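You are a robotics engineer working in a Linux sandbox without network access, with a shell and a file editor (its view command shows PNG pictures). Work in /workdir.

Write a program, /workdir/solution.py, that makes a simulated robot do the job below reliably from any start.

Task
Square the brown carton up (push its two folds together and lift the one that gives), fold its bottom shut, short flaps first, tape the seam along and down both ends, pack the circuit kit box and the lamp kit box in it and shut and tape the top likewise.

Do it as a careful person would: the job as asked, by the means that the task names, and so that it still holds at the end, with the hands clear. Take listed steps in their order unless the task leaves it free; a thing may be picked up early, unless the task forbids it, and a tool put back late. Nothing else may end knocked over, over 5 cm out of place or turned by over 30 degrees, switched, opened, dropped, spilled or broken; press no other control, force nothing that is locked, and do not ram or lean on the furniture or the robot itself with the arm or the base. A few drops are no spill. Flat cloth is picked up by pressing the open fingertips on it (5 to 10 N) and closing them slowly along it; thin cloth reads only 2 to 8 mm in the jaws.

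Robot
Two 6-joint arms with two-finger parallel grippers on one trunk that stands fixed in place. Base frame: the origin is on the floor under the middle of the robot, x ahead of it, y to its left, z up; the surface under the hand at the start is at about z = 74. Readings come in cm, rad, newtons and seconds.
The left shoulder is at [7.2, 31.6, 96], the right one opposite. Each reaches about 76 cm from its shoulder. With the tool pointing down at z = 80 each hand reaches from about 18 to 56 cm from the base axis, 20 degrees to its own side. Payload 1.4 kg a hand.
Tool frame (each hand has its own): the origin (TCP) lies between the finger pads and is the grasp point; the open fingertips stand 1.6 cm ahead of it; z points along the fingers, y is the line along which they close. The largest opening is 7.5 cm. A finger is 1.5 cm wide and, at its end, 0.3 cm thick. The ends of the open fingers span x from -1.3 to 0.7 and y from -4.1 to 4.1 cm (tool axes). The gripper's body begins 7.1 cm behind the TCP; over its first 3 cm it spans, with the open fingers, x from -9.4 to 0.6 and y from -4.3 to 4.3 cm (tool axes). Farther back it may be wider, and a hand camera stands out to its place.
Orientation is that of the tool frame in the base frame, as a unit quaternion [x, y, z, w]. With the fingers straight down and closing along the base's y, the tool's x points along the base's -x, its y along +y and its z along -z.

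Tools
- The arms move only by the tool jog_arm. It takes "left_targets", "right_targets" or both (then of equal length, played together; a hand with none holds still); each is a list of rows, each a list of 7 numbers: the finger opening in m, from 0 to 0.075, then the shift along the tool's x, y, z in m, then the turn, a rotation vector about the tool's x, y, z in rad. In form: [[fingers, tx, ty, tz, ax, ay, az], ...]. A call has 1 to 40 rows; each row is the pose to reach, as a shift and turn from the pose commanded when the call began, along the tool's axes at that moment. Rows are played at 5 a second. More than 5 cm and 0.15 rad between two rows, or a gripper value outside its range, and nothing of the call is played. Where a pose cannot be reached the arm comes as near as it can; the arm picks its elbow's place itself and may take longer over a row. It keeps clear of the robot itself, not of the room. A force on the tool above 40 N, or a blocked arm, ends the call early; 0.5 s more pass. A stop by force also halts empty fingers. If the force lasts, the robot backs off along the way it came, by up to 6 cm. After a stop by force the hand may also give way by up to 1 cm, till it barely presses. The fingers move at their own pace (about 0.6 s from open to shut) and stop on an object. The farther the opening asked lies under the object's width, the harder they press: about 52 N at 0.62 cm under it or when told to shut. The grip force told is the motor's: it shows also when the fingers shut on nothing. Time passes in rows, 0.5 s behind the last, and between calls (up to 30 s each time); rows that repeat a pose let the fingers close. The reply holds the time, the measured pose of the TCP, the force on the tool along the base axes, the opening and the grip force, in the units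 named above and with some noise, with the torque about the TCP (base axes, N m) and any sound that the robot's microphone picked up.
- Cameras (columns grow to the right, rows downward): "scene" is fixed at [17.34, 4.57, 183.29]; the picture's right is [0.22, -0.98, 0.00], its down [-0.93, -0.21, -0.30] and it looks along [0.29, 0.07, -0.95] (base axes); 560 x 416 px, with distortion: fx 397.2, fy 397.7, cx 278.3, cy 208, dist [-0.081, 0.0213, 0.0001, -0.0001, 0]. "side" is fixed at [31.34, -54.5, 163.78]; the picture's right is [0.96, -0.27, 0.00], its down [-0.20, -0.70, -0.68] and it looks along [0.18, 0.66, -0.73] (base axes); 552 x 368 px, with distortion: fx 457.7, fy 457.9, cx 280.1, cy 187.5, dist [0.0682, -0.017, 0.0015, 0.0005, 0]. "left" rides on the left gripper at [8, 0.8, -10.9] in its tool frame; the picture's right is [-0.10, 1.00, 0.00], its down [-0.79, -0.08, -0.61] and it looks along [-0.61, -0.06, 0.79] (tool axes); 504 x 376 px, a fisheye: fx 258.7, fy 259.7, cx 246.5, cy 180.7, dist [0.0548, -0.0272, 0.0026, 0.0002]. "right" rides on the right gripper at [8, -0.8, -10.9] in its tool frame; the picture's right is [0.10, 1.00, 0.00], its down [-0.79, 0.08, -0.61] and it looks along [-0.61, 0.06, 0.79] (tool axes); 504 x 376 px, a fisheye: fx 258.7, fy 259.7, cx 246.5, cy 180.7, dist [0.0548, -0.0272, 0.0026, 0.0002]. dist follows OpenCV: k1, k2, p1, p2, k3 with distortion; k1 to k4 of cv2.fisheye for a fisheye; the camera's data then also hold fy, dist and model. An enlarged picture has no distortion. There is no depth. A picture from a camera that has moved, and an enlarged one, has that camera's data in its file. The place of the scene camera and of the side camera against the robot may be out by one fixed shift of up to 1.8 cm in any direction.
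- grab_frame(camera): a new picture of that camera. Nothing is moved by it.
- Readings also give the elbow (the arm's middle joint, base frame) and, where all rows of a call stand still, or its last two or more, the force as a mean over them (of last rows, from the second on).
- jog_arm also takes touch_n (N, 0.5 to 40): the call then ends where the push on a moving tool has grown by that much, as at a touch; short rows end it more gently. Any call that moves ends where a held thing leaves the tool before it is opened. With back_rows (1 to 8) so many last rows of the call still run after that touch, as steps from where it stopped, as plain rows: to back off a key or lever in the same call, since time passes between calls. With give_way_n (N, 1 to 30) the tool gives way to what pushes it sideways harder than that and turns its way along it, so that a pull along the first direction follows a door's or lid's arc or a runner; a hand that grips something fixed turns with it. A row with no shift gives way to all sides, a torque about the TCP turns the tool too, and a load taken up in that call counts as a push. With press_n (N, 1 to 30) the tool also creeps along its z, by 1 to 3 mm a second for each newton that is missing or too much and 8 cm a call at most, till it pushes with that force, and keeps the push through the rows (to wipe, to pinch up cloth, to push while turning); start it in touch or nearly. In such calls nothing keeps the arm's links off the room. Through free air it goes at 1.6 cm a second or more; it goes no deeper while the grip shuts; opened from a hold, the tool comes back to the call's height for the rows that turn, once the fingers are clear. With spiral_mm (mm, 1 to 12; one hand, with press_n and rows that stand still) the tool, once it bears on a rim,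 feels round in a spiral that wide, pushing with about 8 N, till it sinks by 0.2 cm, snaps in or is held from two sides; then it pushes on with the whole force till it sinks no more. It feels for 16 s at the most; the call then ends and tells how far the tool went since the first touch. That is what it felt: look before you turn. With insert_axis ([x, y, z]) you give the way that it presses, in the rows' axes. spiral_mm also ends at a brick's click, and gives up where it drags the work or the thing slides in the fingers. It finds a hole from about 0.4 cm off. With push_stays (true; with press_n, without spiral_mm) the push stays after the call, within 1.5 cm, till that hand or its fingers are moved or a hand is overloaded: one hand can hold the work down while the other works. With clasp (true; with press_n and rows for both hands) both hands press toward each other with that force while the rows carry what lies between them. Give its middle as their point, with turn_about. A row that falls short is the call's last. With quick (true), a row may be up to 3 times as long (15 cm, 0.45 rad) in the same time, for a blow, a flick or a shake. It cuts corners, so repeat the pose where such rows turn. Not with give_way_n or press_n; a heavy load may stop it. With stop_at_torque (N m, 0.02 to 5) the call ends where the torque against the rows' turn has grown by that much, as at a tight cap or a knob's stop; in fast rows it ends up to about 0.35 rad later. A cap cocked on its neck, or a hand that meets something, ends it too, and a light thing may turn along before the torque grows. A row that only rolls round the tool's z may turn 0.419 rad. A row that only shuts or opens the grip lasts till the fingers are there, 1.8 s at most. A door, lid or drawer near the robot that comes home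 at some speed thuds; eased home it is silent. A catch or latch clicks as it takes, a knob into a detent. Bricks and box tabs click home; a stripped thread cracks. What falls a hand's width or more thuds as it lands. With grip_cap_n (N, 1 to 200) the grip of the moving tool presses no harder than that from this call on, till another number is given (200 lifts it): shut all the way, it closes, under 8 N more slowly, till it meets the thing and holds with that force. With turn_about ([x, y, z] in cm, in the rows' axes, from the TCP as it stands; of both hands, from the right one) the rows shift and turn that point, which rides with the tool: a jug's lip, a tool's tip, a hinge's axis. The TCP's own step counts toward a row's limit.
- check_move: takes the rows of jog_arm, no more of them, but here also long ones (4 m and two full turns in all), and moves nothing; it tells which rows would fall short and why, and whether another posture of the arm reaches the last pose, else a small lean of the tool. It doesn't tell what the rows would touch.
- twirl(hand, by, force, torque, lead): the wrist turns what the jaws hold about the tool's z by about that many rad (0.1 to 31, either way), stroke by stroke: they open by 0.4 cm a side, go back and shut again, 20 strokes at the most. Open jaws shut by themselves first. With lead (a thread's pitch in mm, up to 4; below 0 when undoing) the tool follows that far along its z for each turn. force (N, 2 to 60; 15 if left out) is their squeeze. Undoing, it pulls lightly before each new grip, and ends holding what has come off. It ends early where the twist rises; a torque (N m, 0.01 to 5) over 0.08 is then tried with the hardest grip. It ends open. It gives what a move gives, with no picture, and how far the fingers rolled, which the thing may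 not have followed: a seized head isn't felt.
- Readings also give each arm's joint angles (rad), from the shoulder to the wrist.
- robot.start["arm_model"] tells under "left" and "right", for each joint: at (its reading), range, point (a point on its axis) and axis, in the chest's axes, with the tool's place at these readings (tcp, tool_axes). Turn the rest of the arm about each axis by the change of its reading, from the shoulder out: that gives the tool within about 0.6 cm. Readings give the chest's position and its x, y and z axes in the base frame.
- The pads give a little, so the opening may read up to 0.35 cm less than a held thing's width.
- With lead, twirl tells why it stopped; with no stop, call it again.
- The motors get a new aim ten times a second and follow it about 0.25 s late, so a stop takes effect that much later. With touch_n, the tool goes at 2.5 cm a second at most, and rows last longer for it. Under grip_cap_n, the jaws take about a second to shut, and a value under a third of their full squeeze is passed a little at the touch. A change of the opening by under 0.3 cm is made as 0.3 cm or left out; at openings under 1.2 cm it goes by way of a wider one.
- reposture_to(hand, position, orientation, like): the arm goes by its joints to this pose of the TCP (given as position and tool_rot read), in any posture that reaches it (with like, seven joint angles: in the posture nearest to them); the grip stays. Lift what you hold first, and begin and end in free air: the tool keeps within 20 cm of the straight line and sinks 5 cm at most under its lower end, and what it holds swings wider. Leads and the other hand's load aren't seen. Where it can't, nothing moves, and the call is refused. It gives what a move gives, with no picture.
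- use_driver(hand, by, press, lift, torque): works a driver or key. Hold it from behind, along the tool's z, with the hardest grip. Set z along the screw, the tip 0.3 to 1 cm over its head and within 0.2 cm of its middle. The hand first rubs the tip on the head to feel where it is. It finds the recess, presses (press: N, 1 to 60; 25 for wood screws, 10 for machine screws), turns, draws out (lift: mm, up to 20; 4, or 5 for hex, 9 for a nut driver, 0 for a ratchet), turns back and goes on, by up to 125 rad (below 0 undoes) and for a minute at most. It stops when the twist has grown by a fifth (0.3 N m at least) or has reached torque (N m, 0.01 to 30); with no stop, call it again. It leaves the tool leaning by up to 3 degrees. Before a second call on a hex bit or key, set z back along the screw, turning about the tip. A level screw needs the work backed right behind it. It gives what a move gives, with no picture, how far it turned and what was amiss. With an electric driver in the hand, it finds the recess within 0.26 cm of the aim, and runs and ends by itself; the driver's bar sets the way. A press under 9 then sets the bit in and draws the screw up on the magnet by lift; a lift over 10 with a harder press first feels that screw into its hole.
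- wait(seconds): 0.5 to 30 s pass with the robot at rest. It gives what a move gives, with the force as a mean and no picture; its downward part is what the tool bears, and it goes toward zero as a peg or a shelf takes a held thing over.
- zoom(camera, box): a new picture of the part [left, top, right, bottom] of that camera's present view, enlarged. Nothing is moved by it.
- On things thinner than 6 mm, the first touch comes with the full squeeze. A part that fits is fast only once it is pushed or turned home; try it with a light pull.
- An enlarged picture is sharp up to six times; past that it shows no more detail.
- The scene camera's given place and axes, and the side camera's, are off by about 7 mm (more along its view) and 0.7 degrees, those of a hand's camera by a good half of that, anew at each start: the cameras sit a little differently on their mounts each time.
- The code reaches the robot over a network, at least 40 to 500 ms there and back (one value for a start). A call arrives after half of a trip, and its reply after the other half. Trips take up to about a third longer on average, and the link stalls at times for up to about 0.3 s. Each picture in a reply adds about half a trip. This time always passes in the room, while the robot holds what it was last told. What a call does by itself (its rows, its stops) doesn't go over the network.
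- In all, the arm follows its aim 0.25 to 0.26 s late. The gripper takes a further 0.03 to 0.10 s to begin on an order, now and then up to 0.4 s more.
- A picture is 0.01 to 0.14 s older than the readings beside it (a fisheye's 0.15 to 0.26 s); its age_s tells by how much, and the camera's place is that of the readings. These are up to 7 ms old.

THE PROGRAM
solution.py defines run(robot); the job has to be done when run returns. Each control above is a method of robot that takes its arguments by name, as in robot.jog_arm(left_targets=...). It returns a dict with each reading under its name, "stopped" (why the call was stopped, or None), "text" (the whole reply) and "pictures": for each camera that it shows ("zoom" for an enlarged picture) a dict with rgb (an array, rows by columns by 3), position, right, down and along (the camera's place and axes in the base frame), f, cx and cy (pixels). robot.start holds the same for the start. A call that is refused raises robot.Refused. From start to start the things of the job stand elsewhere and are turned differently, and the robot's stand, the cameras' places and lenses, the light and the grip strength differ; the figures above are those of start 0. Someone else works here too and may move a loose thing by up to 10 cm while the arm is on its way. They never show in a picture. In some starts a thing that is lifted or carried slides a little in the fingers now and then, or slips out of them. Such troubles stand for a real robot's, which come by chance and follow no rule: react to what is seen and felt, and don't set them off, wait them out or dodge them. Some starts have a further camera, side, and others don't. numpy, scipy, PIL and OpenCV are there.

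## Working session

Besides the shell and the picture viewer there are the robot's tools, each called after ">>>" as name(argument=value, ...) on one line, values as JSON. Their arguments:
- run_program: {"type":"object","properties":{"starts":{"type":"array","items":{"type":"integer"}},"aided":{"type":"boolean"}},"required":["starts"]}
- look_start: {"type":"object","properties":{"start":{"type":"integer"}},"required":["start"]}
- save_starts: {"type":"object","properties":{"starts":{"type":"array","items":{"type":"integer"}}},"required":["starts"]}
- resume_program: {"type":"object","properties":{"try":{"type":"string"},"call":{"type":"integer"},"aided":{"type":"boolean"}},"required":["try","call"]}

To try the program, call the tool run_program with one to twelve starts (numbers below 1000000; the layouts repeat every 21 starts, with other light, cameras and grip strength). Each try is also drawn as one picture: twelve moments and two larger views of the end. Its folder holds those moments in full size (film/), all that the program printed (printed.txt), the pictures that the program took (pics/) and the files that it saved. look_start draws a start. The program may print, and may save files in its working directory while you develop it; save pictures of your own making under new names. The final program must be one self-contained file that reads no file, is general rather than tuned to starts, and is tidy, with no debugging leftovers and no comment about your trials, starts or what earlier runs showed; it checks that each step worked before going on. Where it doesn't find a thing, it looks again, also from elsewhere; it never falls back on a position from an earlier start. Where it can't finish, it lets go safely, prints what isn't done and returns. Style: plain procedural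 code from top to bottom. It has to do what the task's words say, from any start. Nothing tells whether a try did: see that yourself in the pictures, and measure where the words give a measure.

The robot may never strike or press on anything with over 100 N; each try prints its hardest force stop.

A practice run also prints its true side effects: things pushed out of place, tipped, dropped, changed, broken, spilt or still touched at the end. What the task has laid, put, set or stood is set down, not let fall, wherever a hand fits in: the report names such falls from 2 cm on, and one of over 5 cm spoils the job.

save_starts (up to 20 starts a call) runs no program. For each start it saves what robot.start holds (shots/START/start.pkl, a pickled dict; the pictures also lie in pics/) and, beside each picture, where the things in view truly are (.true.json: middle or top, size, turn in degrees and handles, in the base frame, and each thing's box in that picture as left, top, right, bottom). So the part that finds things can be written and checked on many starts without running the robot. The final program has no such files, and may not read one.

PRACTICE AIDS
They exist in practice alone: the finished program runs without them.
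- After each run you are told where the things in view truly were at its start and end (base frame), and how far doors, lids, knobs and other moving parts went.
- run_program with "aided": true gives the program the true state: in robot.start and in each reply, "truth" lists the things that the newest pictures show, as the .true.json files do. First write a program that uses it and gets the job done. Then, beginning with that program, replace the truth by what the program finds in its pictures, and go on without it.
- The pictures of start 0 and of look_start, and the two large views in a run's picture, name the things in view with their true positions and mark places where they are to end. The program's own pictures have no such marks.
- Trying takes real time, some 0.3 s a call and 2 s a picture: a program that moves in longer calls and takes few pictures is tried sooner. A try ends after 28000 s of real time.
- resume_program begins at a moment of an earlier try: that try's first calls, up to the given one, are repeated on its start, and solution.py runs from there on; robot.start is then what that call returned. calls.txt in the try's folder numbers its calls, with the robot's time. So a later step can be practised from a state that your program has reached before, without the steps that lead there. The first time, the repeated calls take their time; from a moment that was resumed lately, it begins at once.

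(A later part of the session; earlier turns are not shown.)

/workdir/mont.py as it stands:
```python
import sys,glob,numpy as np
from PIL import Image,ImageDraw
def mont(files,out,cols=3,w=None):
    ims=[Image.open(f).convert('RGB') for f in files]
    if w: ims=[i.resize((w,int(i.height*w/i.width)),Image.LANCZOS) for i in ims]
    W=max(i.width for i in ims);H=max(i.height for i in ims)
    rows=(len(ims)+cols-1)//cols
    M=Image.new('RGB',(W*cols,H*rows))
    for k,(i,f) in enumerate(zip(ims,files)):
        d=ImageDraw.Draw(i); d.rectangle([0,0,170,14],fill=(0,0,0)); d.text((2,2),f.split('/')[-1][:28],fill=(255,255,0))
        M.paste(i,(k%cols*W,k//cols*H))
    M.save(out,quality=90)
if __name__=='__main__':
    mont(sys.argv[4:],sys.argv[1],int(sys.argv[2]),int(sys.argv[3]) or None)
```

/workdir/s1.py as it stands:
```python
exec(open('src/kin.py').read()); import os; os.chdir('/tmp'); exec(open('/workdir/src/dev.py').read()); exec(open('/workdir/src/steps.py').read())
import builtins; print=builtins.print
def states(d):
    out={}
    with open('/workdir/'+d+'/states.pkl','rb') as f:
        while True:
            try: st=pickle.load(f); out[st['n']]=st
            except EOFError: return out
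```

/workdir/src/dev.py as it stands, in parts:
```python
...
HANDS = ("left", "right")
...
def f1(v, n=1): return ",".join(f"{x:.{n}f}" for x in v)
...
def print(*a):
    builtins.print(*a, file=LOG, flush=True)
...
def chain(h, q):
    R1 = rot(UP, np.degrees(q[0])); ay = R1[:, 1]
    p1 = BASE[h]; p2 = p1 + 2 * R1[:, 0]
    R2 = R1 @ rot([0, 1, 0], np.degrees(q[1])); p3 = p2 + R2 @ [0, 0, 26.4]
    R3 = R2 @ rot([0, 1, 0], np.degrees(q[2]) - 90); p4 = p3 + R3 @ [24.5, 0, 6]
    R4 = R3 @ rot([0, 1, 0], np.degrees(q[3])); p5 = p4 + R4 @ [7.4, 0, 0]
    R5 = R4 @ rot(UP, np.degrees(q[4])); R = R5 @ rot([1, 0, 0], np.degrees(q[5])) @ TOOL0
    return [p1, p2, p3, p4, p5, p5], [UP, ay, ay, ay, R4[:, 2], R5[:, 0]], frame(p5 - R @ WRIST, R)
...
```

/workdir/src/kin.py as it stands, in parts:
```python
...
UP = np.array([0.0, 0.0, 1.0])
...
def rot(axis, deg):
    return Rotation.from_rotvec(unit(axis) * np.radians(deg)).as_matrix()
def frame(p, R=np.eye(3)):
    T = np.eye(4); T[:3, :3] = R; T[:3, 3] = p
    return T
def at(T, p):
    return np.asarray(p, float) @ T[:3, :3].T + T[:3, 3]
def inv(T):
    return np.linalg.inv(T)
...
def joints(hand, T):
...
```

```bash
cd /workdir && ls runs/036_start2 runs/036_start2/pics | head -30 && python3 mont.py v/a.jpg 6 250 $(ls runs/036_start2/pics/*{left,right}.png | head -48) && python3 -c "
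import pickle
d,t,m=pickle.load(open('runs/036_start2/calib.pkl','rb'))
print({k:v for k,v in d[0]['pic'].items() if k!='rgb'}); print(m['left'])"
```

```text
runs/036_start2:
calib.pkl
calls.txt
film
film.png
log.txt
pics
printed.txt
solution.py
states.pkl

runs/036_start2/pics:
000_left.json
000_left.png
000_right.json
000_right.png
000_scene.json
000_scene.png
000_side.json
000_side.png
002_left.json
002_left.png
005_left.json
005_left.png
007_left.json
007_left.png
010_left.json
010_left.png
012_left.json
012_left.png
{'position': array([ 39.42,  17.02, 109.91]), 'right': array([-0.2577,  0.9022, -0.3461]), 'down': array([0.3708, 0.4231, 0.8267]), 'along': array([ 0.8922,  0.0847, -0.4435]), 'f': 258.7, 'cx': 246.5, 'cy': 180.7, 'fy': 259.7, 'dist': array([ 0.0548, -0.0272,  0.0026,  0.0002]), 'model': 'fisheye', 'age_s': 0.198}
{'at': [-0.93724, 0.06301, 0.0, 1.80432, 1.27671, 1.57272, -0.92764], 'range': [[-2.58309, 3.01942], [-1.53589, 2.05949], [0.0, 0.0], [0.03491, 3.05433], [-1.53589, 1.53589], [0.03491, 3.10669], [-2.05949, 2.05949]], 'point': [[6.0, 30.0, -4.09], [7.19, 31.61, 0.0], [7.19, 31.61, 0.0], [8.17, 32.95, 26.35], [23.08, 53.25, 24.93], [25.4, 56.42, 17.52], [23.06, 53.23, 14.0]], 'axis': [[0.0, 0.0, -1.0], [-0.806, 0.592, 0.0], [0.0, 0.0, 0.0], [-0.806, 0.592, 0.0], [-0.806, 0.592, 0.0], [0.592, 0.806, -0.0024], [0.0029, 0.0008, 1.0]], 'slides': [False, False, False, False, False, False, False], 'tcp': [18.62, 53.18, 0.91], 'tool_axes': [[-1.0, -0.0097, 0.0029], [-0.0097, 1.0, -0.0008], [-0.0029, -0.0008, -1.0]]}
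```

View /workdir/v/a.jpg

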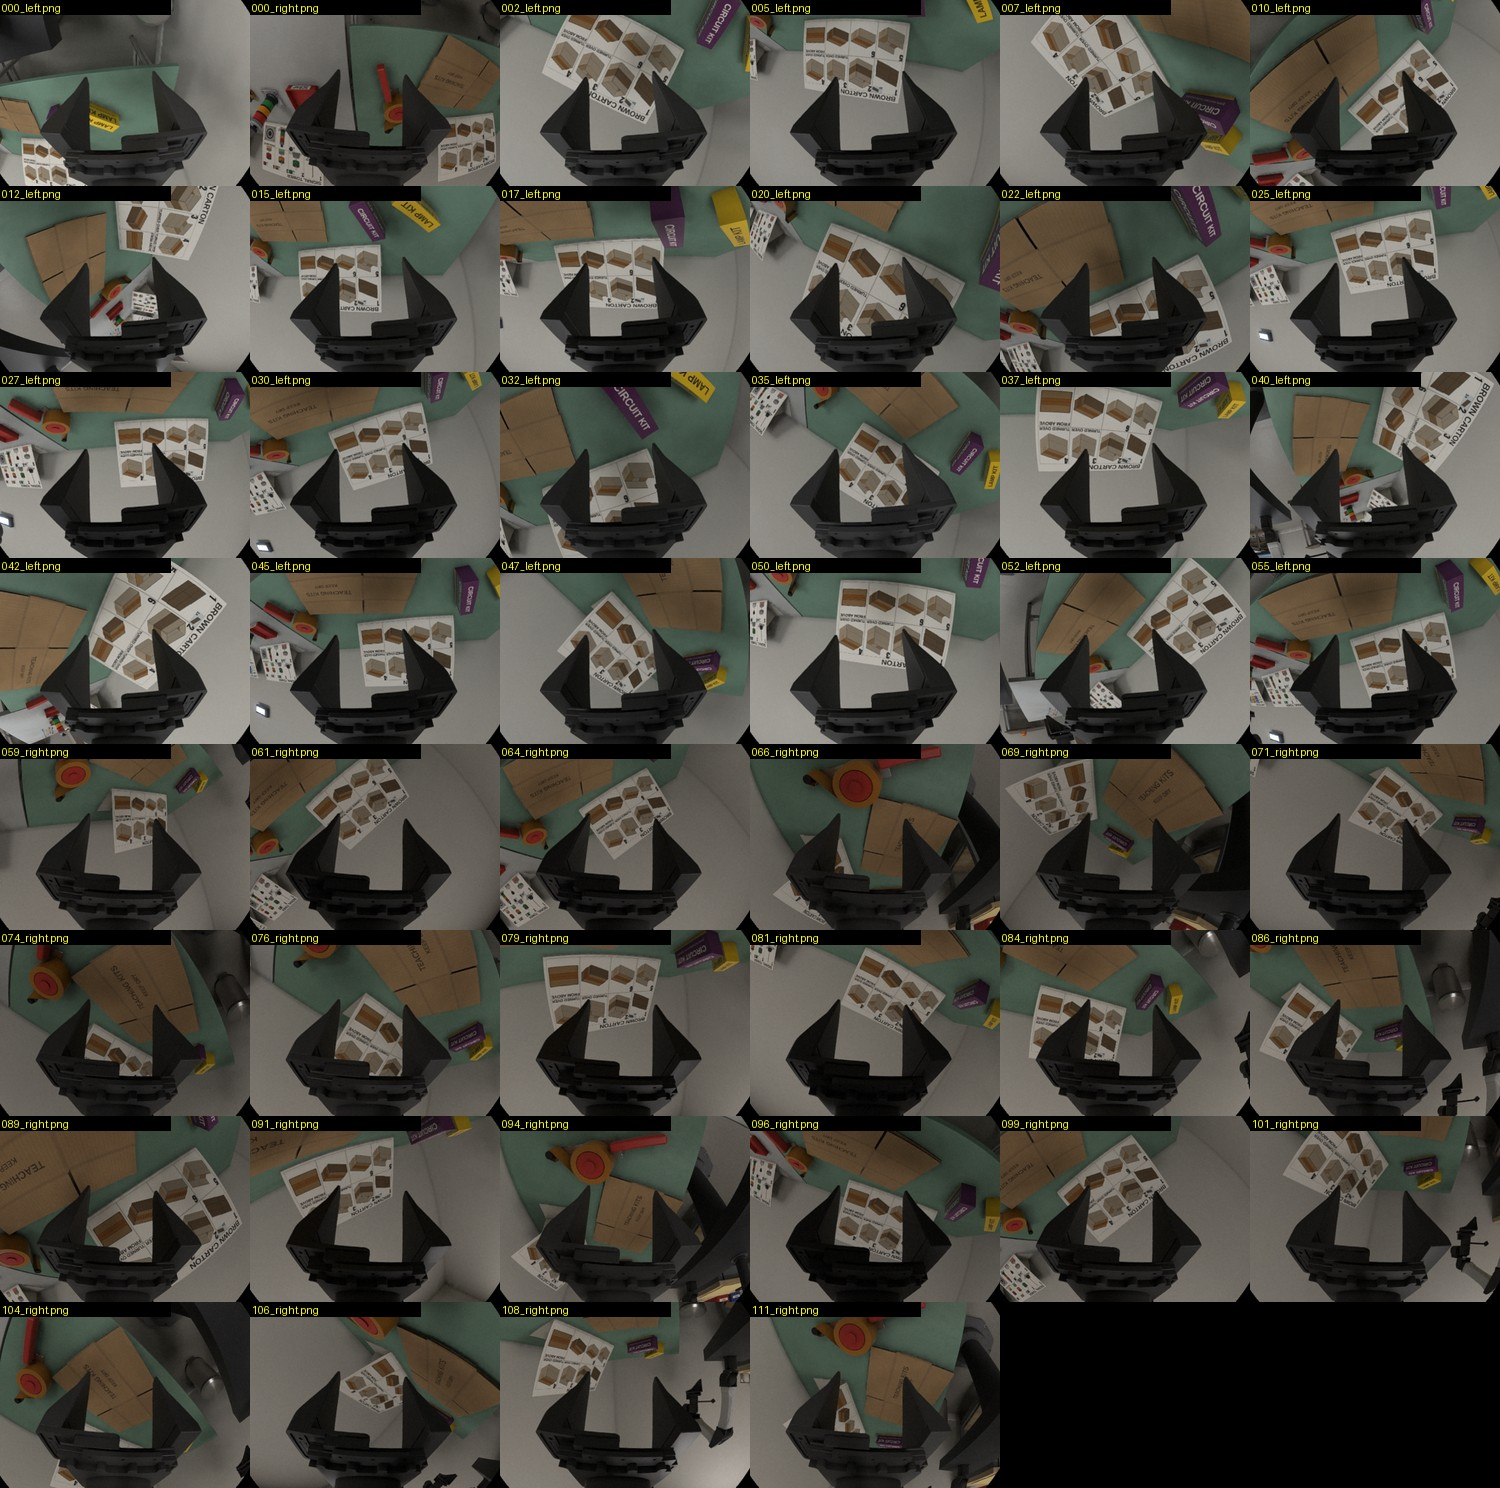

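```bash
cd /workdir && cat > ba1.py <<'P'
exec(open('/workdir/s1.py').read())
import cv2, itertools
data,truth,model=pickle.load(open('/workdir/runs/036_start2/calib.pkl','rb'))
data=[d for d in data if d['hand']!='scene']
def rays(p,uv):
    K=np.array([[p['f'],0,p['cx']],[0,p['fy'],p['cy']],[0,0,1]])
    x=(uv-[p['cx'],p['cy']])/[p['f'],p['fy']]; td=np.linalg.norm(x,axis=1); t=td.copy(); k=p['dist']
    for _ in range(10): t=td/(1+k[0]*t**2+k[1]*t**4+k[2]*t**6+k[3]*t**8)
    return np.column_stack([x*(np.sin(t)/np.maximum(td,1e-9))[:,None],np.cos(t)])
masks={}
for h in HANDS:
    st=np.array([d['pic']['rgb'].max(2) for d in data if d['hand']==h])
    m=(np.percentile(st,90,axis=0)>62).astype(np.uint8); masks[h]=cv2.erode(m,np.ones((9,9),np.uint8))
sift=cv2.SIFT_create(contrastThreshold=0.015)
for d in data:
    g=cv2.resize(cv2.cvtColor(d['pic']['rgb'],cv2.COLOR_RGB2GRAY),None,fx=2,fy=2,interpolation=cv2.INTER_CUBIC)
    kp,de=sift.detectAndCompute(g,cv2.resize(masks[d['hand']],None,fx=2,fy=2))
    keep=[i for i,k in enumerate(kp) if k.size<25]
    d['uv']=(np.array([kp[i].pt for i in keep])-.25+.5)/2-.5; de=de[keep]; d['de']=np.sqrt(de/de.sum(1,keepdims=True))
    d['ray']=rays(d['pic'],d['uv']); p=d['pic']; d['C']=frame(p['position'],np.column_stack([p['right'],p['down'],p['along']]))
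print([len(d['uv']) for d in data])
par={}
def find(a):
    while par.setdefault(a,a)!=a: a=par[a]
    return a
for i,j in itertools.combinations(range(len(data)),2):
    a,b=data[i],data[j]; D=a['de']@b['de'].T; nb=D.argmax(1); s=np.sort(D,1)[:,-2:]; dd=np.sqrt(np.maximum(2-2*s,0))
    ia=np.where((dd[:,1]<.75*dd[:,0])&(D.argmax(0)[nb]==np.arange(len(nb))))[0]; ib=nb[ia]
    ra,rb=a['ray'][ia],b['ray'][ib]; ok=(ra[:,2]>.3)&(rb[:,2]>.3); ia,ib,ra,rb=ia[ok],ib[ok],ra[ok],rb[ok]
    if len(ia)<20: continue
    E,m=cv2.findEssentialMat(ra[:,:2]/ra[:,2:],rb[:,:2]/rb[:,2:],np.eye(3),cv2.USAC_ACCURATE,.999,1/260)
    if m is None or m.sum()<18: continue
    for x,y in zip(ia[m.ravel()>0],ib[m.ravel()>0]): par[find((i,x))]=find((j,y))
tr={}
for a in list(par): tr.setdefault(find(a),[]).append(a)
tr=[t for t in tr.values() if len(t)>=3 and len({a[0] for a in t})==len(t)]
print(len(tr),np.bincount([a[0] for t in tr for a in t],minlength=len(data)))
for d in data: d.pop('de'); d['pic'].pop('rgb')
pickle.dump((data,tr),open('/workdir/v/tracks.pkl','wb'))
P
time python3 ba1.py
```

```text
[1399, 1075, 1389, 1188, 1089, 1142, 1127, 1406, 1444, 1544, 1412, 1500, 900, 1323, 1428, 1423, 1542, 1378, 895, 1230, 1433, 1765, 781, 1434, 1452, 714, 1298, 977, 688, 1011, 1233, 1249, 1130, 1037, 1585, 1098, 903, 1546, 1453, 1195, 692, 807, 1028, 748]
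2100 [404 355 343 360 282 278 227 255 346 576 529 554 159 449 424 329 305 490 295 370 331 482 191 538 474  52 291 270 170 282 316 396 301 281 301 218 114
 455 529 296 132 108 206  70]
real	0m37.067s
user	0m55.926s
sys	0m3.926s
```

```bash
cd /workdir && cat > ba2.py <<'P'
exec(open('/workdir/s1.py').read())
import scipy.sparse as sp, scipy.sparse.linalg as sl
data,tr=pickle.load(open('/workdir/v/tracks.pkl','rb'))
ci=np.array([a[0] for t in tr for a in t]); pi=np.array([k for k,t in enumerate(tr) for a in t]); r0=np.array([data[a[0]]['ray'][a[1]] for t in tr for a in t])
C0=np.array([d['C'] for d in data]); C=C0.copy(); N=len(data); M=len(tr)
def skew(v):
    z=np.zeros(len(v)); return np.array([[z,-v[:,2],v[:,1]],[v[:,2],z,-v[:,0]],[-v[:,1],v[:,0],z]]).transpose(2,0,1)
def tri(C,w):
    r=np.einsum('nij,nj->ni',C[ci,:3,:3],r0); P=(np.eye(3)-r[:,:,None]*r[:,None])*w[:,None,None]
    A=np.zeros((M,3,3))+1e-4*np.eye(3); b=np.zeros((M,3))+1e-4*np.array([70,10,78]); np.add.at(A,pi,P); np.add.at(b,pi,np.einsum('nij,nj->ni',P,C[ci,:3,3]))
    return np.linalg.solve(A,b[...,None])[...,0]
X=tri(C,np.ones(len(ci)))
for it in range(40):
    r=np.einsum('nij,nj->ni',C[ci,:3,:3],r0); v=X[pi]-C[ci,:3,3]; L=np.linalg.norm(v,axis=1); u=v/L[:,None]
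    e=(u-r)*260; en=np.linalg.norm(e,axis=1); sc=max(.5,20*.75**it); w=1/(1+(en/sc)**2)/sc**2*4
    Jx=(np.eye(3)-u[:,:,None]*u[:,None])/L[:,None,None]*260; Jc=np.concatenate([-Jx,skew(r)*260],2)
    V=np.zeros((M,3,3))+1e-4*np.eye(3); gx=np.zeros((M,3)); U=np.zeros((N,6,6)); gc=np.zeros((N,6)); Wm=np.zeros((M,N,6,3))
    np.add.at(V,pi,w[:,None,None]*Jx.transpose(0,2,1)@Jx); np.add.at(gx,pi,w[:,None]*np.einsum('nji,nj->ni',Jx,e))
    np.add.at(U,ci,w[:,None,None]*Jc.transpose(0,2,1)@Jc); np.add.at(gc,ci,w[:,None]*np.einsum('nji,nj->ni',Jc,e)); Wm[pi,ci]=w[:,None,None]*Jc.transpose(0,2,1)@Jx
    Wm=Wm.reshape(M,N*6,3); Vi=np.linalg.inv(V); Y=Wm@Vi
    H=sp.block_diag(list(U)).toarray()-Y.transpose(1,0,2).reshape(N*6,-1)@Wm.transpose(1,0,2).reshape(N*6,-1).T; g=gc.ravel()-np.einsum('mik,mk->i',Y,gx)
    d=np.concatenate([C[:,:3,3]-C0[:,:3,3],Rotation.from_matrix(C[:,:3,:3]@C0[:,:3,:3].transpose(0,2,1)).as_rotvec()],1)
    pr=np.tile([1,1,1,400,400,400],N)*1.0
    dc=-np.linalg.solve(H+np.diag(pr),g+pr*d.ravel()); dx=-np.einsum('mij,mj->mi',Vi,gx+np.einsum('mik,i->mk',Wm,dc))
    dc=dc.reshape(N,6); C[:,:3,3]+=dc[:,:3]; C[:,:3,:3]=Rotation.from_rotvec(dc[:,3:]).as_matrix()@C[:,:3,:3]; X+=dx
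print('median px',np.median(en),(en<1).mean())
for k,dd in enumerate(data):
    Ct=inv(dd['pose'])@C0[k]; T=C[k]@inv(Ct); P=dd['pose']
    print(dd['hand'][0],f1(np.degrees(dd['q']),0).ljust(26),'dp',f1(T[:3,3]-P[:3,3]).ljust(16),'dr(tool)',f1(np.degrees(Rotation.from_matrix(P[:3,:3].T@T[:3,:3]).as_rotvec())).ljust(16),'dq',f1(np.degrees(joints(dd['hand'],T)[0]-joints(dd['hand'],P)[0])).ljust(30),'%.2f'%np.median(en[ci==k]),f1(np.sign(dd['q']-dd['before']),0))
pickle.dump((C,X,H),open('/workdir/v/ba.pkl','wb'))
P
time python3 ba2.py
```

```text
median px 0.22007132697436937 0.9003113060704684
l -9,26,64,60,-7,-37         dp 0.6,0.6,-0.1     dr(tool) 0.8,-2.6,-1.9    dq 0.7,-2.0,4.1,-4.6,0.6,-1.6     0.20 -1,1,-1,-1,-1,-1
l 2,1,100,42,-12,-5          dp 0.7,0.9,0.5      dr(tool) -1.1,-2.5,-1.6   dq 1.1,-0.4,0.2,-2.0,0.7,-1.3     0.21 1,-1,1,-1,-1,1
l -27,15,137,-27,21,-72      dp -0.6,-0.0,1.1    dr(tool) 1.9,-0.7,-4.1    dq -0.5,-2.5,2.8,-2.3,0.5,-3.6    0.23 -1,1,1,-1,1,-1
l -54,40,75,76,42,-31        dp -0.3,-1.1,-0.3   dr(tool) 2.2,-2.6,-5.0    dq -1.0,-2.2,2.8,-4.3,-0.6,-3.3   0.20 -1,1,-1,1,1,1
l -17,-4,122,19,-6,77        dp 0.3,0.1,1.1      dr(tool) -3.2,-0.2,-2.6   dq 0.1,-1.5,0.6,-2.2,0.5,-2.9     0.24 1,-1,1,-1,-1,1
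l 14,-4,98,65,-12,13         dp 0.8,1.4,0.5      dr(tool) -2.5,-2.0,-1.2   dq 1.5,0.3,-1.1,-1.5,1.4,-0.2     0.25 1,-1,-1,1,-1,-1
l -11,-4,146,-7,2,-6         dp 0.2,0.5,1.0      dr(tool) -0.6,-2.6,-2.9   dq 1.1,-2.7,1.2,-1.1,0.1,-2.0     0.31 -1,-1,1,-1,1,-1
l -4,37,84,32,-27,-21        dp 0.2,0.4,-0.5     dr(tool) -0.4,-2.2,-1.0   dq 0.3,-1.0,3.1,-4.1,1.1,-1.6     0.27 1,1,-1,1,-1,-1
l -23,41,74,59,10,1          dp 0.3,-0.3,-0.5    dr(tool) -0.4,-2.9,-2.7   dq -0.1,-1.9,4.2,-5.2,0.4,-2.3    0.24 -1,1,-1,1,1,1
l -36,-6,116,36,22,-16       dp 0.2,-0.3,1.0     dr(tool) 0.7,-2.5,-4.3    dq 0.2,-1.9,0.5,-1.4,0.0,-3.1     0.18 -1,-1,1,-1,1,-1
l -55,19,87,51,30,-45        dp -0.2,-0.9,0.8    dr(tool) 2.3,-1.6,-4.8    dq -0.6,-1.9,1.3,-2.4,-0.2,-3.8   0.19 -1,1,-1,1,1,-1
l -52,8,106,47,41,-36        dp -0.3,-1.0,0.7    dr(tool) 2.0,-1.7,-5.0    dq -1.1,-1.9,0.7,-1.3,-0.1,-4.2   0.20 1,-1,1,-1,1,1
l -8,40,60,76,10,6           dp 0.6,0.5,-0.6     dr(tool) -1.3,-2.7,-2.7   dq 0.5,-2.0,4.6,-5.5,1.0,-1.7     0.23 1,1,-1,1,-1,1
l -29,20,64,72,-7,-58        dp 0.7,0.0,0.3      dr(tool) 2.0,-1.7,-2.4    dq 0.6,-1.6,2.5,-3.4,0.2,-2.2     0.19 -1,-1,1,-1,-1,-1
l -39,27,85,45,45,-57        dp -0.1,-0.4,0.4    dr(tool) 1.5,-0.7,-5.1    dq -0.4,-2.1,2.6,-2.6,-0.1,-3.9   0.21 -1,1,1,-1,1,1
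l -13,17,75,65,-7,65         dp 0.8,0.1,0.3      dr(tool) -3.0,-0.7,-2.0   dq 0.2,-0.6,1.1,-3.5,0.6,-2.2     0.21 1,-1,-1,1,-1,1
l -16,18,98,28,8,49          dp 0.3,0.2,0.5      dr(tool) -2.6,-1.6,-3.2   dq 0.3,-1.3,1.9,-3.6,0.4,-2.5     0.22 -1,1,1,-1,1,-1
l -42,4,102,50,14,-30        dp 0.3,-0.6,0.8     dr(tool) 1.7,-2.5,-3.7    dq -0.1,-1.7,0.9,-2.3,-0.2,-3.0   0.21 -1,-1,1,1,1,-1
l -49,33,66,57,28,-95        dp -0.2,-0.7,0.7    dr(tool) 2.4,0.9,-4.5     dq -0.6,-2.3,3.4,-3.6,-0.4,-3.8   0.22 -1,1,-1,1,1,-1
l -23,24,67,58,2,-25         dp 0.7,0.1,0.2      dr(tool) 0.5,-2.6,-2.9    dq 0.4,-1.5,2.7,-3.8,0.4,-2.4     0.21 1,-1,1,1,-1,1
l -34,-3,112,46,12,26        dp 0.5,-0.4,0.8     dr(tool) -1.5,-3.0,-3.7   dq 0.2,-1.4,0.3,-2.4,0.0,-2.8     0.17 -1,-1,1,-1,1,1
l -42,6,109,47,19,-22        dp 0.2,-0.6,0.7     dr(tool) 1.4,-2.7,-4.0    dq -0.2,-2.0,1.1,-2.3,-0.1,-3.1   0.20 -1,1,-1,1,1,-1
r -13,12,80,74,37,-32        dp 0.9,-0.6,0.1     dr(tool) 0.1,-0.4,3.2     dq -1.0,2.4,-3.0,0.7,0.3,2.3      0.32 1,1,-1,1,1,-1
r 58,-4,120,9,-25,67         dp -0.0,0.2,0.6     dr(tool) -0.8,1.1,4.3     dq -0.6,-0.6,-0.1,0.2,1.8,3.7     0.18 1,-1,1,-1,-1,1
r 42,-13,109,40,-1,59        dp 0.4,0.3,0.7      dr(tool) -1.1,0.6,3.8     dq -1.2,0.4,-1.0,-0.1,1.9,3.0     0.22 -1,-1,-1,1,1,-1
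r 6,38,62,73,2,-78           dp 0.6,-0.0,-0.5    dr(tool) -0.0,-0.7,3.4    dq -0.4,2.2,-2.7,0.4,0.7,3.0      0.14 -1,1,-1,1,1,-1
r 10,0,126,20,25,-88         dp 0.1,-0.4,0.2     dr(tool) 0.0,-0.5,3.6     dq -1.2,0.4,-1.2,1.2,1.2,2.6      0.29 1,-1,1,-1,1,-1
r 34,-25,142,8,-21,-15       dp 0.1,0.3,0.4      dr(tool) -1.0,-0.5,4.1    dq -1.0,-0.3,-1.1,1.0,1.9,3.4     0.29 1,-1,1,-1,-1,1
r 27,15,102,50,-5,-15        dp 0.4,0.5,-0.1     dr(tool) -1.1,-0.7,3.5    dq -0.5,0.9,-1.1,-0.2,1.3,3.0     0.22 -1,1,-1,1,1,-1
r 27,33,67,62,-10,-13        dp 0.5,0.7,-0.5     dr(tool) -1.3,-0.8,3.4    dq -0.3,1.2,-1.0,-0.8,1.6,3.0     0.21 -1,1,-1,1,-1,1
r 45,19,117,-13,-14,18       dp -0.3,0.2,0.1     dr(tool) -1.2,0.3,4.0     dq -0.5,-0.5,0.6,-0.3,1.7,3.7     0.25 1,-1,1,-1,-1,1
r 69,20,92,52,-57,39         dp -0.1,0.9,-0.3    dr(tool) -1.6,1.0,4.5     dq -0.1,0.5,-1.0,-0.2,1.9,3.9     0.24 1,1,-1,1,-1,1
r 51,24,69,63,-3,18          dp 0.3,0.7,0.2      dr(tool) -1.6,-0.2,3.8    dq -0.6,1.0,-1.7,-0.0,1.7,3.2     0.25 -1,1,-1,1,1,-1
r 39,6,105,47,2,-21          dp 0.1,0.5,0.2      dr(tool) -1.1,-0.9,3.5    dq -0.6,0.6,-1.2,0.2,1.6,3.0      0.22 -1,-1,1,-1,1,-1
r 32,55,50,50,7,59           dp 0.3,0.2,-0.4     dr(tool) -0.6,0.7,3.5     dq -0.4,0.6,0.2,-1.0,1.1,3.1      0.25 -1,1,-1,1,1,1
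r 43,25,134,-46,-5,26        dp -0.5,-0.0,0.4    dr(tool) -0.9,0.2,4.1     dq -0.3,-1.0,1.3,-0.6,1.2,4.0     0.31 1,-1,1,-1,-1,-1
r 3,27,75,73,2,-88           dp 0.6,-0.1,-0.2    dr(tool) 0.1,-0.5,3.4     dq -0.4,2.1,-2.7,0.5,0.6,3.0      0.19 -1,1,-1,1,1,-1
r 66,40,66,72,-39,56         dp -0.1,0.9,-0.3    dr(tool) -1.7,1.2,4.0     dq -0.2,0.4,-0.7,-0.8,2.0,3.1     0.21 1,1,-1,-1,-1,1
r 51,19,74,44,-11,71         dp 0.4,0.4,0.3      dr(tool) -0.8,1.1,3.9     dq -0.7,0.5,-0.6,-0.4,1.7,3.3     0.18 -1,-1,1,-1,1,1
r 21,25,58,62,20,-39         dp 0.7,0.2,-0.0     dr(tool) -0.7,-0.8,3.5    dq -0.8,2.4,-3.5,1.1,1.4,2.9      0.26 -1,1,-1,1,1,-1
r 29,15,92,74,3,-12          dp 0.7,0.5,-0.1     dr(tool) -1.2,-0.9,3.4    dq -0.9,1.4,-1.8,-0.2,1.3,2.6     0.23 1,-1,1,1,-1,1
r -2,3,157,-40,21,-55        dp -0.4,-0.3,0.5    dr(tool) -0.6,-0.4,3.2    dq -1.5,-2.3,-0.3,3.2,1.9,2.3     0.45 -1,-1,1,-1,1,-1
r 2,-2,119,35,48,-47         dp 0.4,-0.6,0.3     dr(tool) -0.1,-0.4,3.2    dq -1.5,1.4,-2.0,1.8,1.1,1.4      0.34 1,-1,-1,1,1,1
r 6,12,93,57,4,-76           dp 0.6,-0.0,-0.0    dr(tool) -0.1,-0.8,3.5    dq -0.6,1.6,-2.2,0.5,0.9,3.0      0.23 1,1,-1,1,-1,-1
real	0m4.952s
user	0m7.779s
sys	0m0.329s
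```

```bash
cd /workdir && cat > ba3.py <<'P'
exec(open('/workdir/s1.py').read())
data,tr=pickle.load(open('/workdir/v/tracks.pkl','rb')); C,X,H=pickle.load(open('/workdir/v/ba.pkl','rb'))
C0=np.array([d['C'] for d in data]); N=len(data)
D=np.concatenate([C[:,:3,3]-C0[:,:3,3],Rotation.from_matrix(C[:,:3,:3]@C0[:,:3,:3].transpose(0,2,1)).as_rotvec()],1)
def tw(a,p,c): return np.r_[np.cross(a,c-p),a]*np.pi/180
def cols(d):
    h=d['hand']; P,A,T=chain(h,d['q']); c=d['C'][:3,3]; out={}
    com=[((P[1]+P[2])/2,1.2,1),((P[2]+P[3])/2,1.0,2),((P[3]+P[4])/2,.45,3),(P[4]+3*A[5],.4,4),(at(T,[-4,0,-9]),.7,5)]
    for j in range(6):
        t=tw(A[j],P[j],c); q=d['q'][j]
        tau=sum(A[j]@np.cross(p-P[j],-UP*m*.098) for p,m,k in com if k>=j)
        out['off',j]=t; out['gain',j]=t*q; out['sin',j]=t*np.sin(q); out['cos',j]=t*(np.cos(q)-1); out['flex',j]=t*tau; out['lash',j]=t*np.sign(q-d['before'][j]); out['glash',j]=t*np.tanh(tau/.05)
        out['sin2',j]=t*np.sin(2*q); out['cos2',j]=t*(np.cos(2*q)-1)
    F=[np.eye(3),rot(UP,np.degrees(d['q'][0]))]
    F+=[F[1]@rot([0,1,0],np.degrees(d['q'][1]))]; F+=[F[2]@rot([0,1,0],np.degrees(d['q'][2])-90)]; F+=[F[3]@rot([0,1,0],np.degrees(d['q'][3]))]; F+=[F[4]@rot(UP,np.degrees(d['q'][4]))]
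    for j in range(6):
        for k in range(3):
            if abs(F[j][:,k]@A[j])<.9: out['tilt' if j else 'btilt',j*3+k]=tw(F[j][:,k],P[j],c)
            out['len' if j else 'bshift',j*3+k]=np.r_[F[j][:,k],0,0,0]*.2
    for k in range(3): out['camr',k]=tw(T[:3,k],c,c); out['camt',k]=np.r_[T[:3,k],0,0,0]
    return out
CO=[cols(d) for d in data]
def fit(groups,sig={},show=True):
    keys=[(h,k) for h in HANDS for k in CO[0] if k[0] in groups]
    J=np.array([np.concatenate([CO[i][k]*(d['hand']==h) for i,d in enumerate(data)]) for h,k in keys]).T
    G=[np.concatenate([np.r_[np.eye(3)[k],0,0,0] for d in data]) for k in range(3)]+[np.concatenate([tw(np.eye(3)[k],np.array([40,0,90]),d['C'][:3,3]) for d in data]) for k in range(3)]+[np.concatenate([np.r_[d['C'][:3,3]-[40,0,90],0,0,0]/100 for d in data])]
    J=np.column_stack([J]+G); pr=np.array([1/sig.get(k[0],{'camr':.5,'camt':.3}.get(k[0],2))**2 for h,k in keys]+[1e-3]*7)
    Wt=np.linalg.inv(np.linalg.inv(H+1e-3*np.eye(6*N))*4+np.diag(np.tile([.02**2]*3+[.0005**2]*3,N)))+np.diag(np.tile([1,1,1,400,400,400],N))*.1
    x=np.linalg.solve(J.T@Wt@J+np.diag(pr),J.T@Wt@D.ravel()); r=(D.ravel()-J@x); chi=r@Wt@r; r=r.reshape(N,6)
    print(groups,'chi',round(chi),'rms cm %.2f deg %.2f'%(np.sqrt((r[:,:3]**2).sum(1).mean()),np.degrees(np.sqrt((r[:,3:]**2).sum(1).mean()))))
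    if show:
        for h in HANDS:
            print('  ',h[0],*[g+' '+f1([v for v,(hh,k) in zip(x,keys) if hh==h and k[0]==g],2)+' |' for g in groups])
        print('   gauge',x[-7:])
b=['off','camr','camt']
fit(b)
for g in (['gain'],['sin','cos'],['flex'],['lash'],['glash'],['tilt'],['btilt','bshift'],['len']): fit(b+g,show=False)
fit(b+['flex','lash']); fit(b+['flex','gain','lash']); fit(b+['flex','tilt','lash']); fit(b+['flex','sin','cos','lash']); fit(b+['flex','btilt','bshift','lash']); fit(b+['flex','lash','tilt','len','btilt','bshift','sin','cos','glash'],show=False)
P
time python3 ba3.py
```

```text
['off', 'camr', 'camt'] chi 3405 rms cm 3.43 deg 1.93
   l off -1.37,-0.75,-0.18,-3.99,1.19,-1.45 | camr -0.43,0.05,-0.79 | camt -0.20,0.24,-0.04 |
   r off -1.46,-0.17,0.17,-2.09,0.66,2.71 | camr 0.03,-0.27,0.32 | camt -0.01,-0.10,-0.51 |
   gauge [ -1.89   1.04   0.89   0.06   1.58   2.97 -12.91]
['off', 'camr', 'camt', 'gain'] chi 1684 rms cm 2.61 deg 0.40
['off', 'camr', 'camt', 'sin', 'cos'] chi 1436 rms cm 2.67 deg 0.92
['off', 'camr', 'camt', 'flex'] chi 1878 rms cm 3.24 deg 2.16
['off', 'camr', 'camt', 'lash'] chi 2238 rms cm 3.35 deg 3.05
['off', 'camr', 'camt', 'glash'] chi 2288 rms cm 3.14 deg 2.02
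['off', 'camr', 'camt', 'tilt'] chi 2460 rms cm 3.50 deg 4.30
['off', 'camr', 'camt', 'btilt', 'bshift'] chi 1989 rms cm 1.88 deg 1.35
['off', 'camr', 'camt', 'len'] chi 2639 rms cm 1.46 deg 2.23
['off', 'camr', 'camt', 'flex', 'lash'] chi 1245 rms cm 2.90 deg 2.85
   l off -1.36,-1.30,-0.25,-4.05,1.19,-1.68 | camr -0.39,0.04,-0.66 | camt -0.18,0.26,0.06 | flex 0.00,0.08,0.02,0.44,0.55,5.78 | lash -0.09,-0.07,-0.03,-0.02,-0.15,-0.04 |
   r off -1.36,-0.52,0.31,-2.31,0.64,2.83 | camr -0.15,-0.18,0.38 | camt -0.07,-0.11,-0.45 | flex 0.00,0.05,0.02,0.18,-0.24,8.93 | lash -0.13,-0.05,-0.03,-0.03,-0.16,-0.08 |
   gauge [ -1.4    1.2    0.91   0.73   0.36   3.32 -10.19]
['off', 'camr', 'camt', 'flex', 'gain', 'lash'] chi 994 rms cm 2.42 deg 1.51
   l off -1.67,-1.61,1.37,-3.16,1.24,-1.92 | camr -0.39,0.04,-0.51 | camt -0.27,0.23,0.03 | flex 0.00,0.17,-0.06,-0.03,-0.55,1.83 | gain -0.21,-1.32,-0.70,-0.79,-0.69,-0.04 | lash -0.09,-0.07,-0.03,-0.02,-0.14,-0.04 |
   r off -1.48,-0.10,1.85,-2.21,0.65,2.89 | camr -0.16,-0.21,0.33 | camt -0.19,-0.07,-0.44 | flex 0.00,-0.07,0.05,0.03,-0.91,6.27 | gain 0.03,0.39,-0.63,-0.40,-0.33,-0.05 | lash -0.14,-0.06,-0.02,-0.03,-0.15,-0.06 |
   gauge [-1.62  1.14  0.38  0.79  2.37  2.05 -8.24]
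['off', 'camr', 'camt', 'flex', 'tilt', 'lash'] chi 1017 rms cm 2.97 deg 3.70
   l off 1.29,-0.99,-0.47,-3.32,0.72,-1.81 | camr -0.36,0.03,-0.58 | camt -0.18,0.26,0.09 | flex 0.00,0.07,0.02,0.44,0.64,7.00 | tilt -0.40,-2.87,0.00,-0.06,0.10,0.07,-0.02,-0.91,0.13,0.72 | lash -0.08,-0.08,-0.04,-0.03,-0.13,-0.04 |
   r off -4.08,-0.34,0.13,-1.63,0.38,2.95 | camr -0.06,-0.14,0.28 | camt -0.09,-0.10,-0.48 | flex 0.00,0.05,0.04,0.14,-0.21,8.29 | tilt -0.27,2.68,0.02,0.04,0.04,-0.04,0.03,-0.62,-0.14,0.38 | lash -0.13,-0.04,-0.02,-0.04,-0.16,-0.07 |
   gauge [-1.53  1.5   0.84  1.45  1.09  4.44 -9.67]
['off', 'camr', 'camt', 'flex', 'sin', 'cos', 'lash'] chi 900 rms cm 2.39 deg 1.59
   l off -1.69,-2.01,1.97,-3.26,1.20,-1.89 | camr -0.41,0.02,-0.51 | camt -0.28,0.23,0.05 | flex 0.00,0.24,-0.23,0.11,-1.51,3.48 | sin -0.43,-1.99,0.10,-0.53,-1.38,-0.04 | cos 0.48,0.13,0.79,0.71,-0.09,0.10 | lash -0.08,-0.06,-0.02,-0.01,-0.12,-0.03 |
   r off -1.47,0.01,1.76,-2.14,0.65,2.88 | camr -0.16,-0.21,0.33 | camt -0.18,-0.07,-0.45 | flex 0.00,-0.09,-0.05,0.10,-0.91,6.98 | sin 0.01,0.49,0.37,-0.32,-0.41,-0.03 | cos -0.02,-0.30,0.71,0.50,0.12,-0.07 | lash -0.13,-0.06,-0.02,-0.02,-0.14,-0.06 |
   gauge [-1.53  1.17  0.42  1.08  2.04  1.9  -8.08]
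['off', 'camr', 'camt', 'flex', 'btilt', 'bshift', 'lash'] chi 651 rms cm 1.43 deg 0.57
   l off -1.47,-0.54,-0.94,-4.20,1.24,-2.04 | camr -0.43,-0.03,-0.43 | camt -0.08,0.22,0.03 | flex 0.00,0.04,0.03,0.34,0.06,5.28 | btilt -0.30,0.55 | bshift -0.50,1.94,0.09 | lash -0.09,-0.05,-0.02,-0.01,-0.13,-0.05 |
   r off -1.11,0.34,-0.21,-2.25,0.63,3.12 | camr -0.12,-0.06,0.27 | camt -0.14,0.02,-0.40 | flex 0.00,0.05,0.03,0.23,0.31,3.47 | btilt -0.18,-0.54 | bshift 0.50,-1.94,-0.09 | lash -0.12,-0.06,-0.02,-0.03,-0.13,-0.07 |
   gauge [-1.51  0.74  0.21  0.34  2.28  1.14 -5.5 ]
['off', 'camr', 'camt', 'flex', 'lash', 'tilt', 'len', 'btilt', 'bshift', 'sin', 'cos', 'glash'] chi 419 rms cm 1.17 deg 0.55
real	0m2.617s
user	0m1.905s
sys	0m0.145s
```

```bash
cd /workdir && sed -e 's/^    Wt=.*/    Wt=np.linalg.inv(np.linalg.inv(H+np.diag(np.tile([1,1,1,400,400,400],N))*10)*4+np.diag(np.tile([.05**2]*3+[.0015**2]*3,N)))/' ba3.py > ba4.py && python3 ba4.py; python3 - <<'P'
import pickle,numpy as np
C,X,H=pickle.load(open('/workdir/v/ba.pkl','rb'))
print(np.sqrt(1/np.linalg.eigvalsh(H)[:20].clip(1e-9)).round(3))
import cv2
im=np.full((900,1400,3),255,np.uint8)
for p in X:
    cv2.circle(im,(int(500-p[1]*8),int(1050-p[0]*9)),1,(0,0,0),-1)
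    cv2.circle(im,(int(750+(p[0]-30)*8),int(800-(p[2]-60)*8)),1,(0,0,255),-1)
cv2.line(im,(750,800-14*8),(1400,800-14*8),(255,0,0))
cv2.imwrite('/workdir/v/a.jpg',im)
P
```

```text
['off', 'camr', 'camt'] chi 785 rms cm 0.23 deg 0.37
   l off -1.42,-0.35,-0.31,-4.17,1.16,-1.86 | camr -0.42,0.09,-0.44 | camt -0.26,0.27,-0.04 |
   r off -1.54,-0.04,0.52,-2.55,0.62,2.76 | camr -0.04,-0.26,0.27 | camt -0.10,-0.09,-0.47 |
   gauge [-0.99  0.83 -0.53 -0.26  1.94  1.34  0.25]
['off', 'camr', 'camt', 'gain'] chi 397 rms cm 0.16 deg 0.22
['off', 'camr', 'camt', 'sin', 'cos'] chi 349 rms cm 0.16 deg 0.20
['off', 'camr', 'camt', 'flex'] chi 533 rms cm 0.22 deg 0.33
['off', 'camr', 'camt', 'lash'] chi 563 rms cm 0.21 deg 0.33
['off', 'camr', 'camt', 'glash'] chi 566 rms cm 0.22 deg 0.30
['off', 'camr', 'camt', 'tilt'] chi 603 rms cm 0.21 deg 0.32
['off', 'camr', 'camt', 'btilt', 'bshift'] chi 394 rms cm 0.13 deg 0.24
['off', 'camr', 'camt', 'len'] chi 525 rms cm 0.13 deg 0.30
['off', 'camr', 'camt', 'flex', 'lash'] chi 381 rms cm 0.19 deg 0.29
   l off -1.40,-1.01,-0.43,-4.25,1.13,-1.91 | camr -0.41,0.06,-0.42 | camt -0.20,0.27,-0.01 | flex 0.00,0.09,0.02,0.47,0.34,2.73 | lash -0.11,-0.12,-0.07,-0.03,-0.18,-0.06 |
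   r off -1.46,-0.42,0.50,-2.68,0.64,2.87 | camr -0.16,-0.19,0.27 | camt -0.12,-0.08,-0.42 | flex 0.00,0.04,0.02,0.27,-0.30,6.44 | lash -0.12,-0.02,-0.05,-0.04,-0.16,-0.08 |
   gauge [-0.87  0.78 -0.43 -0.26  1.69  1.3   0.42]
['off', 'camr', 'camt', 'flex', 'gain', 'lash'] chi 258 rms cm 0.14 deg 0.19
   l off -1.73,-1.31,1.68,-3.32,1.23,-2.10 | camr -0.39,0.04,-0.35 | camt -0.29,0.23,-0.08 | flex 0.00,0.17,-0.09,-0.01,-0.38,0.27 | gain -0.29,-1.40,-0.83,-0.86,-0.54,-0.05 | lash -0.09,-0.09,-0.04,-0.02,-0.16,-0.05 |
   r off -1.46,0.82,2.19,-2.45,0.63,2.95 | camr -0.17,-0.22,0.24 | camt -0.24,-0.03,-0.45 | flex 0.00,-0.21,0.11,0.05,-1.23,2.66 | gain -0.04,1.11,-0.90,-0.55,-0.49,-0.13 | lash -0.13,-0.03,0.00,-0.03,-0.14,-0.04 |
   gauge [-0.79  0.84 -0.58 -0.34  1.87  1.33  1.15]
['off', 'camr', 'camt', 'flex', 'tilt', 'lash'] chi 317 rms cm 0.18 deg 0.24
   l off -0.30,-0.66,-0.57,-3.40,0.66,-2.03 | camr -0.39,0.03,-0.39 | camt -0.21,0.25,0.00 | flex 0.00,0.08,0.01,0.44,0.48,2.77 | tilt -0.38,-1.23,0.07,-0.02,0.09,0.06,-0.01,-1.06,0.18,0.66 | lash -0.10,-0.12,-0.06,-0.03,-0.16,-0.06 |
   r off -2.88,-0.08,0.16,-1.94,0.46,3.05 | camr -0.05,-0.15,0.25 | camt -0.12,-0.08,-0.45 | flex 0.00,0.04,0.05,0.20,-0.23,4.99 | tilt -0.19,1.35,-0.10,-0.03,-0.06,0.08,-0.08,-0.62,-0.10,0.46 | lash -0.11,0.01,-0.02,-0.07,-0.14,-0.06 |
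   gauge [-0.92  0.81 -0.33 -0.16  1.74  1.27  0.36]
['off', 'camr', 'camt', 'flex', 'sin', 'cos', 'lash'] chi 238 rms cm 0.13 deg 0.18
   l off -1.74,-1.80,2.02,-3.38,1.19,-2.07 | camr -0.40,0.03,-0.35 | camt -0.29,0.23,-0.09 | flex 0.00,0.26,-0.25,0.12,-0.91,0.56 | sin -0.49,-2.42,0.19,-0.66,-1.03,-0.07 | cos 0.32,-0.33,0.93,0.67,-0.41,0.06 | lash -0.09,-0.08,-0.03,-0.01,-0.14,-0.05 |
   r off -1.45,0.84,1.59,-2.36,0.64,2.95 | camr -0.17,-0.23,0.24 | camt -0.23,-0.03,-0.46 | flex 0.00,-0.22,0.05,0.10,-1.03,3.02 | sin 0.02,1.23,0.48,-0.52,-0.47,-0.15 | cos 0.13,-0.41,0.95,0.47,0.14,-0.05 | lash -0.12,-0.04,-0.00,-0.02,-0.13,-0.04 |
   gauge [-0.77  0.84 -0.59 -0.32  1.84  1.33  1.15]
['off', 'camr', 'camt', 'flex', 'btilt', 'bshift', 'lash'] chi 150 rms cm 0.10 deg 0.14
   l off -1.57,-0.25,-1.03,-4.36,1.24,-2.18 | camr -0.45,-0.01,-0.30 | camt -0.11,0.22,-0.01 | flex 0.00,0.04,0.03,0.33,0.00,2.91 | btilt -0.37,0.56 | bshift -0.53,2.08,0.11 | lash -0.10,-0.06,-0.02,-0.01,-0.15,-0.07 |
   r off -1.20,0.45,-0.27,-2.32,0.63,3.18 | camr -0.14,-0.06,0.20 | camt -0.14,0.04,-0.43 | flex 0.00,0.05,0.04,0.25,0.38,2.22 | btilt -0.19,-0.55 | bshift 0.53,-2.07,-0.11 | lash -0.12,-0.04,-0.01,-0.04,-0.12,-0.06 |
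   gauge [-1.    0.76 -0.31  0.08  1.78  1.16  0.05]
['off', 'camr', 'camt', 'flex', 'lash', 'tilt', 'len', 'btilt', 'bshift', 'sin', 'cos', 'glash'] chi 95 rms cm 0.08 deg 0.11
[20.298 14.794 14.745  5.652  1.679  1.403  0.732  0.069  0.059  0.056
  0.051  0.049  0.048  0.045  0.044  0.043  0.04   0.039  0.036  0.036]
```

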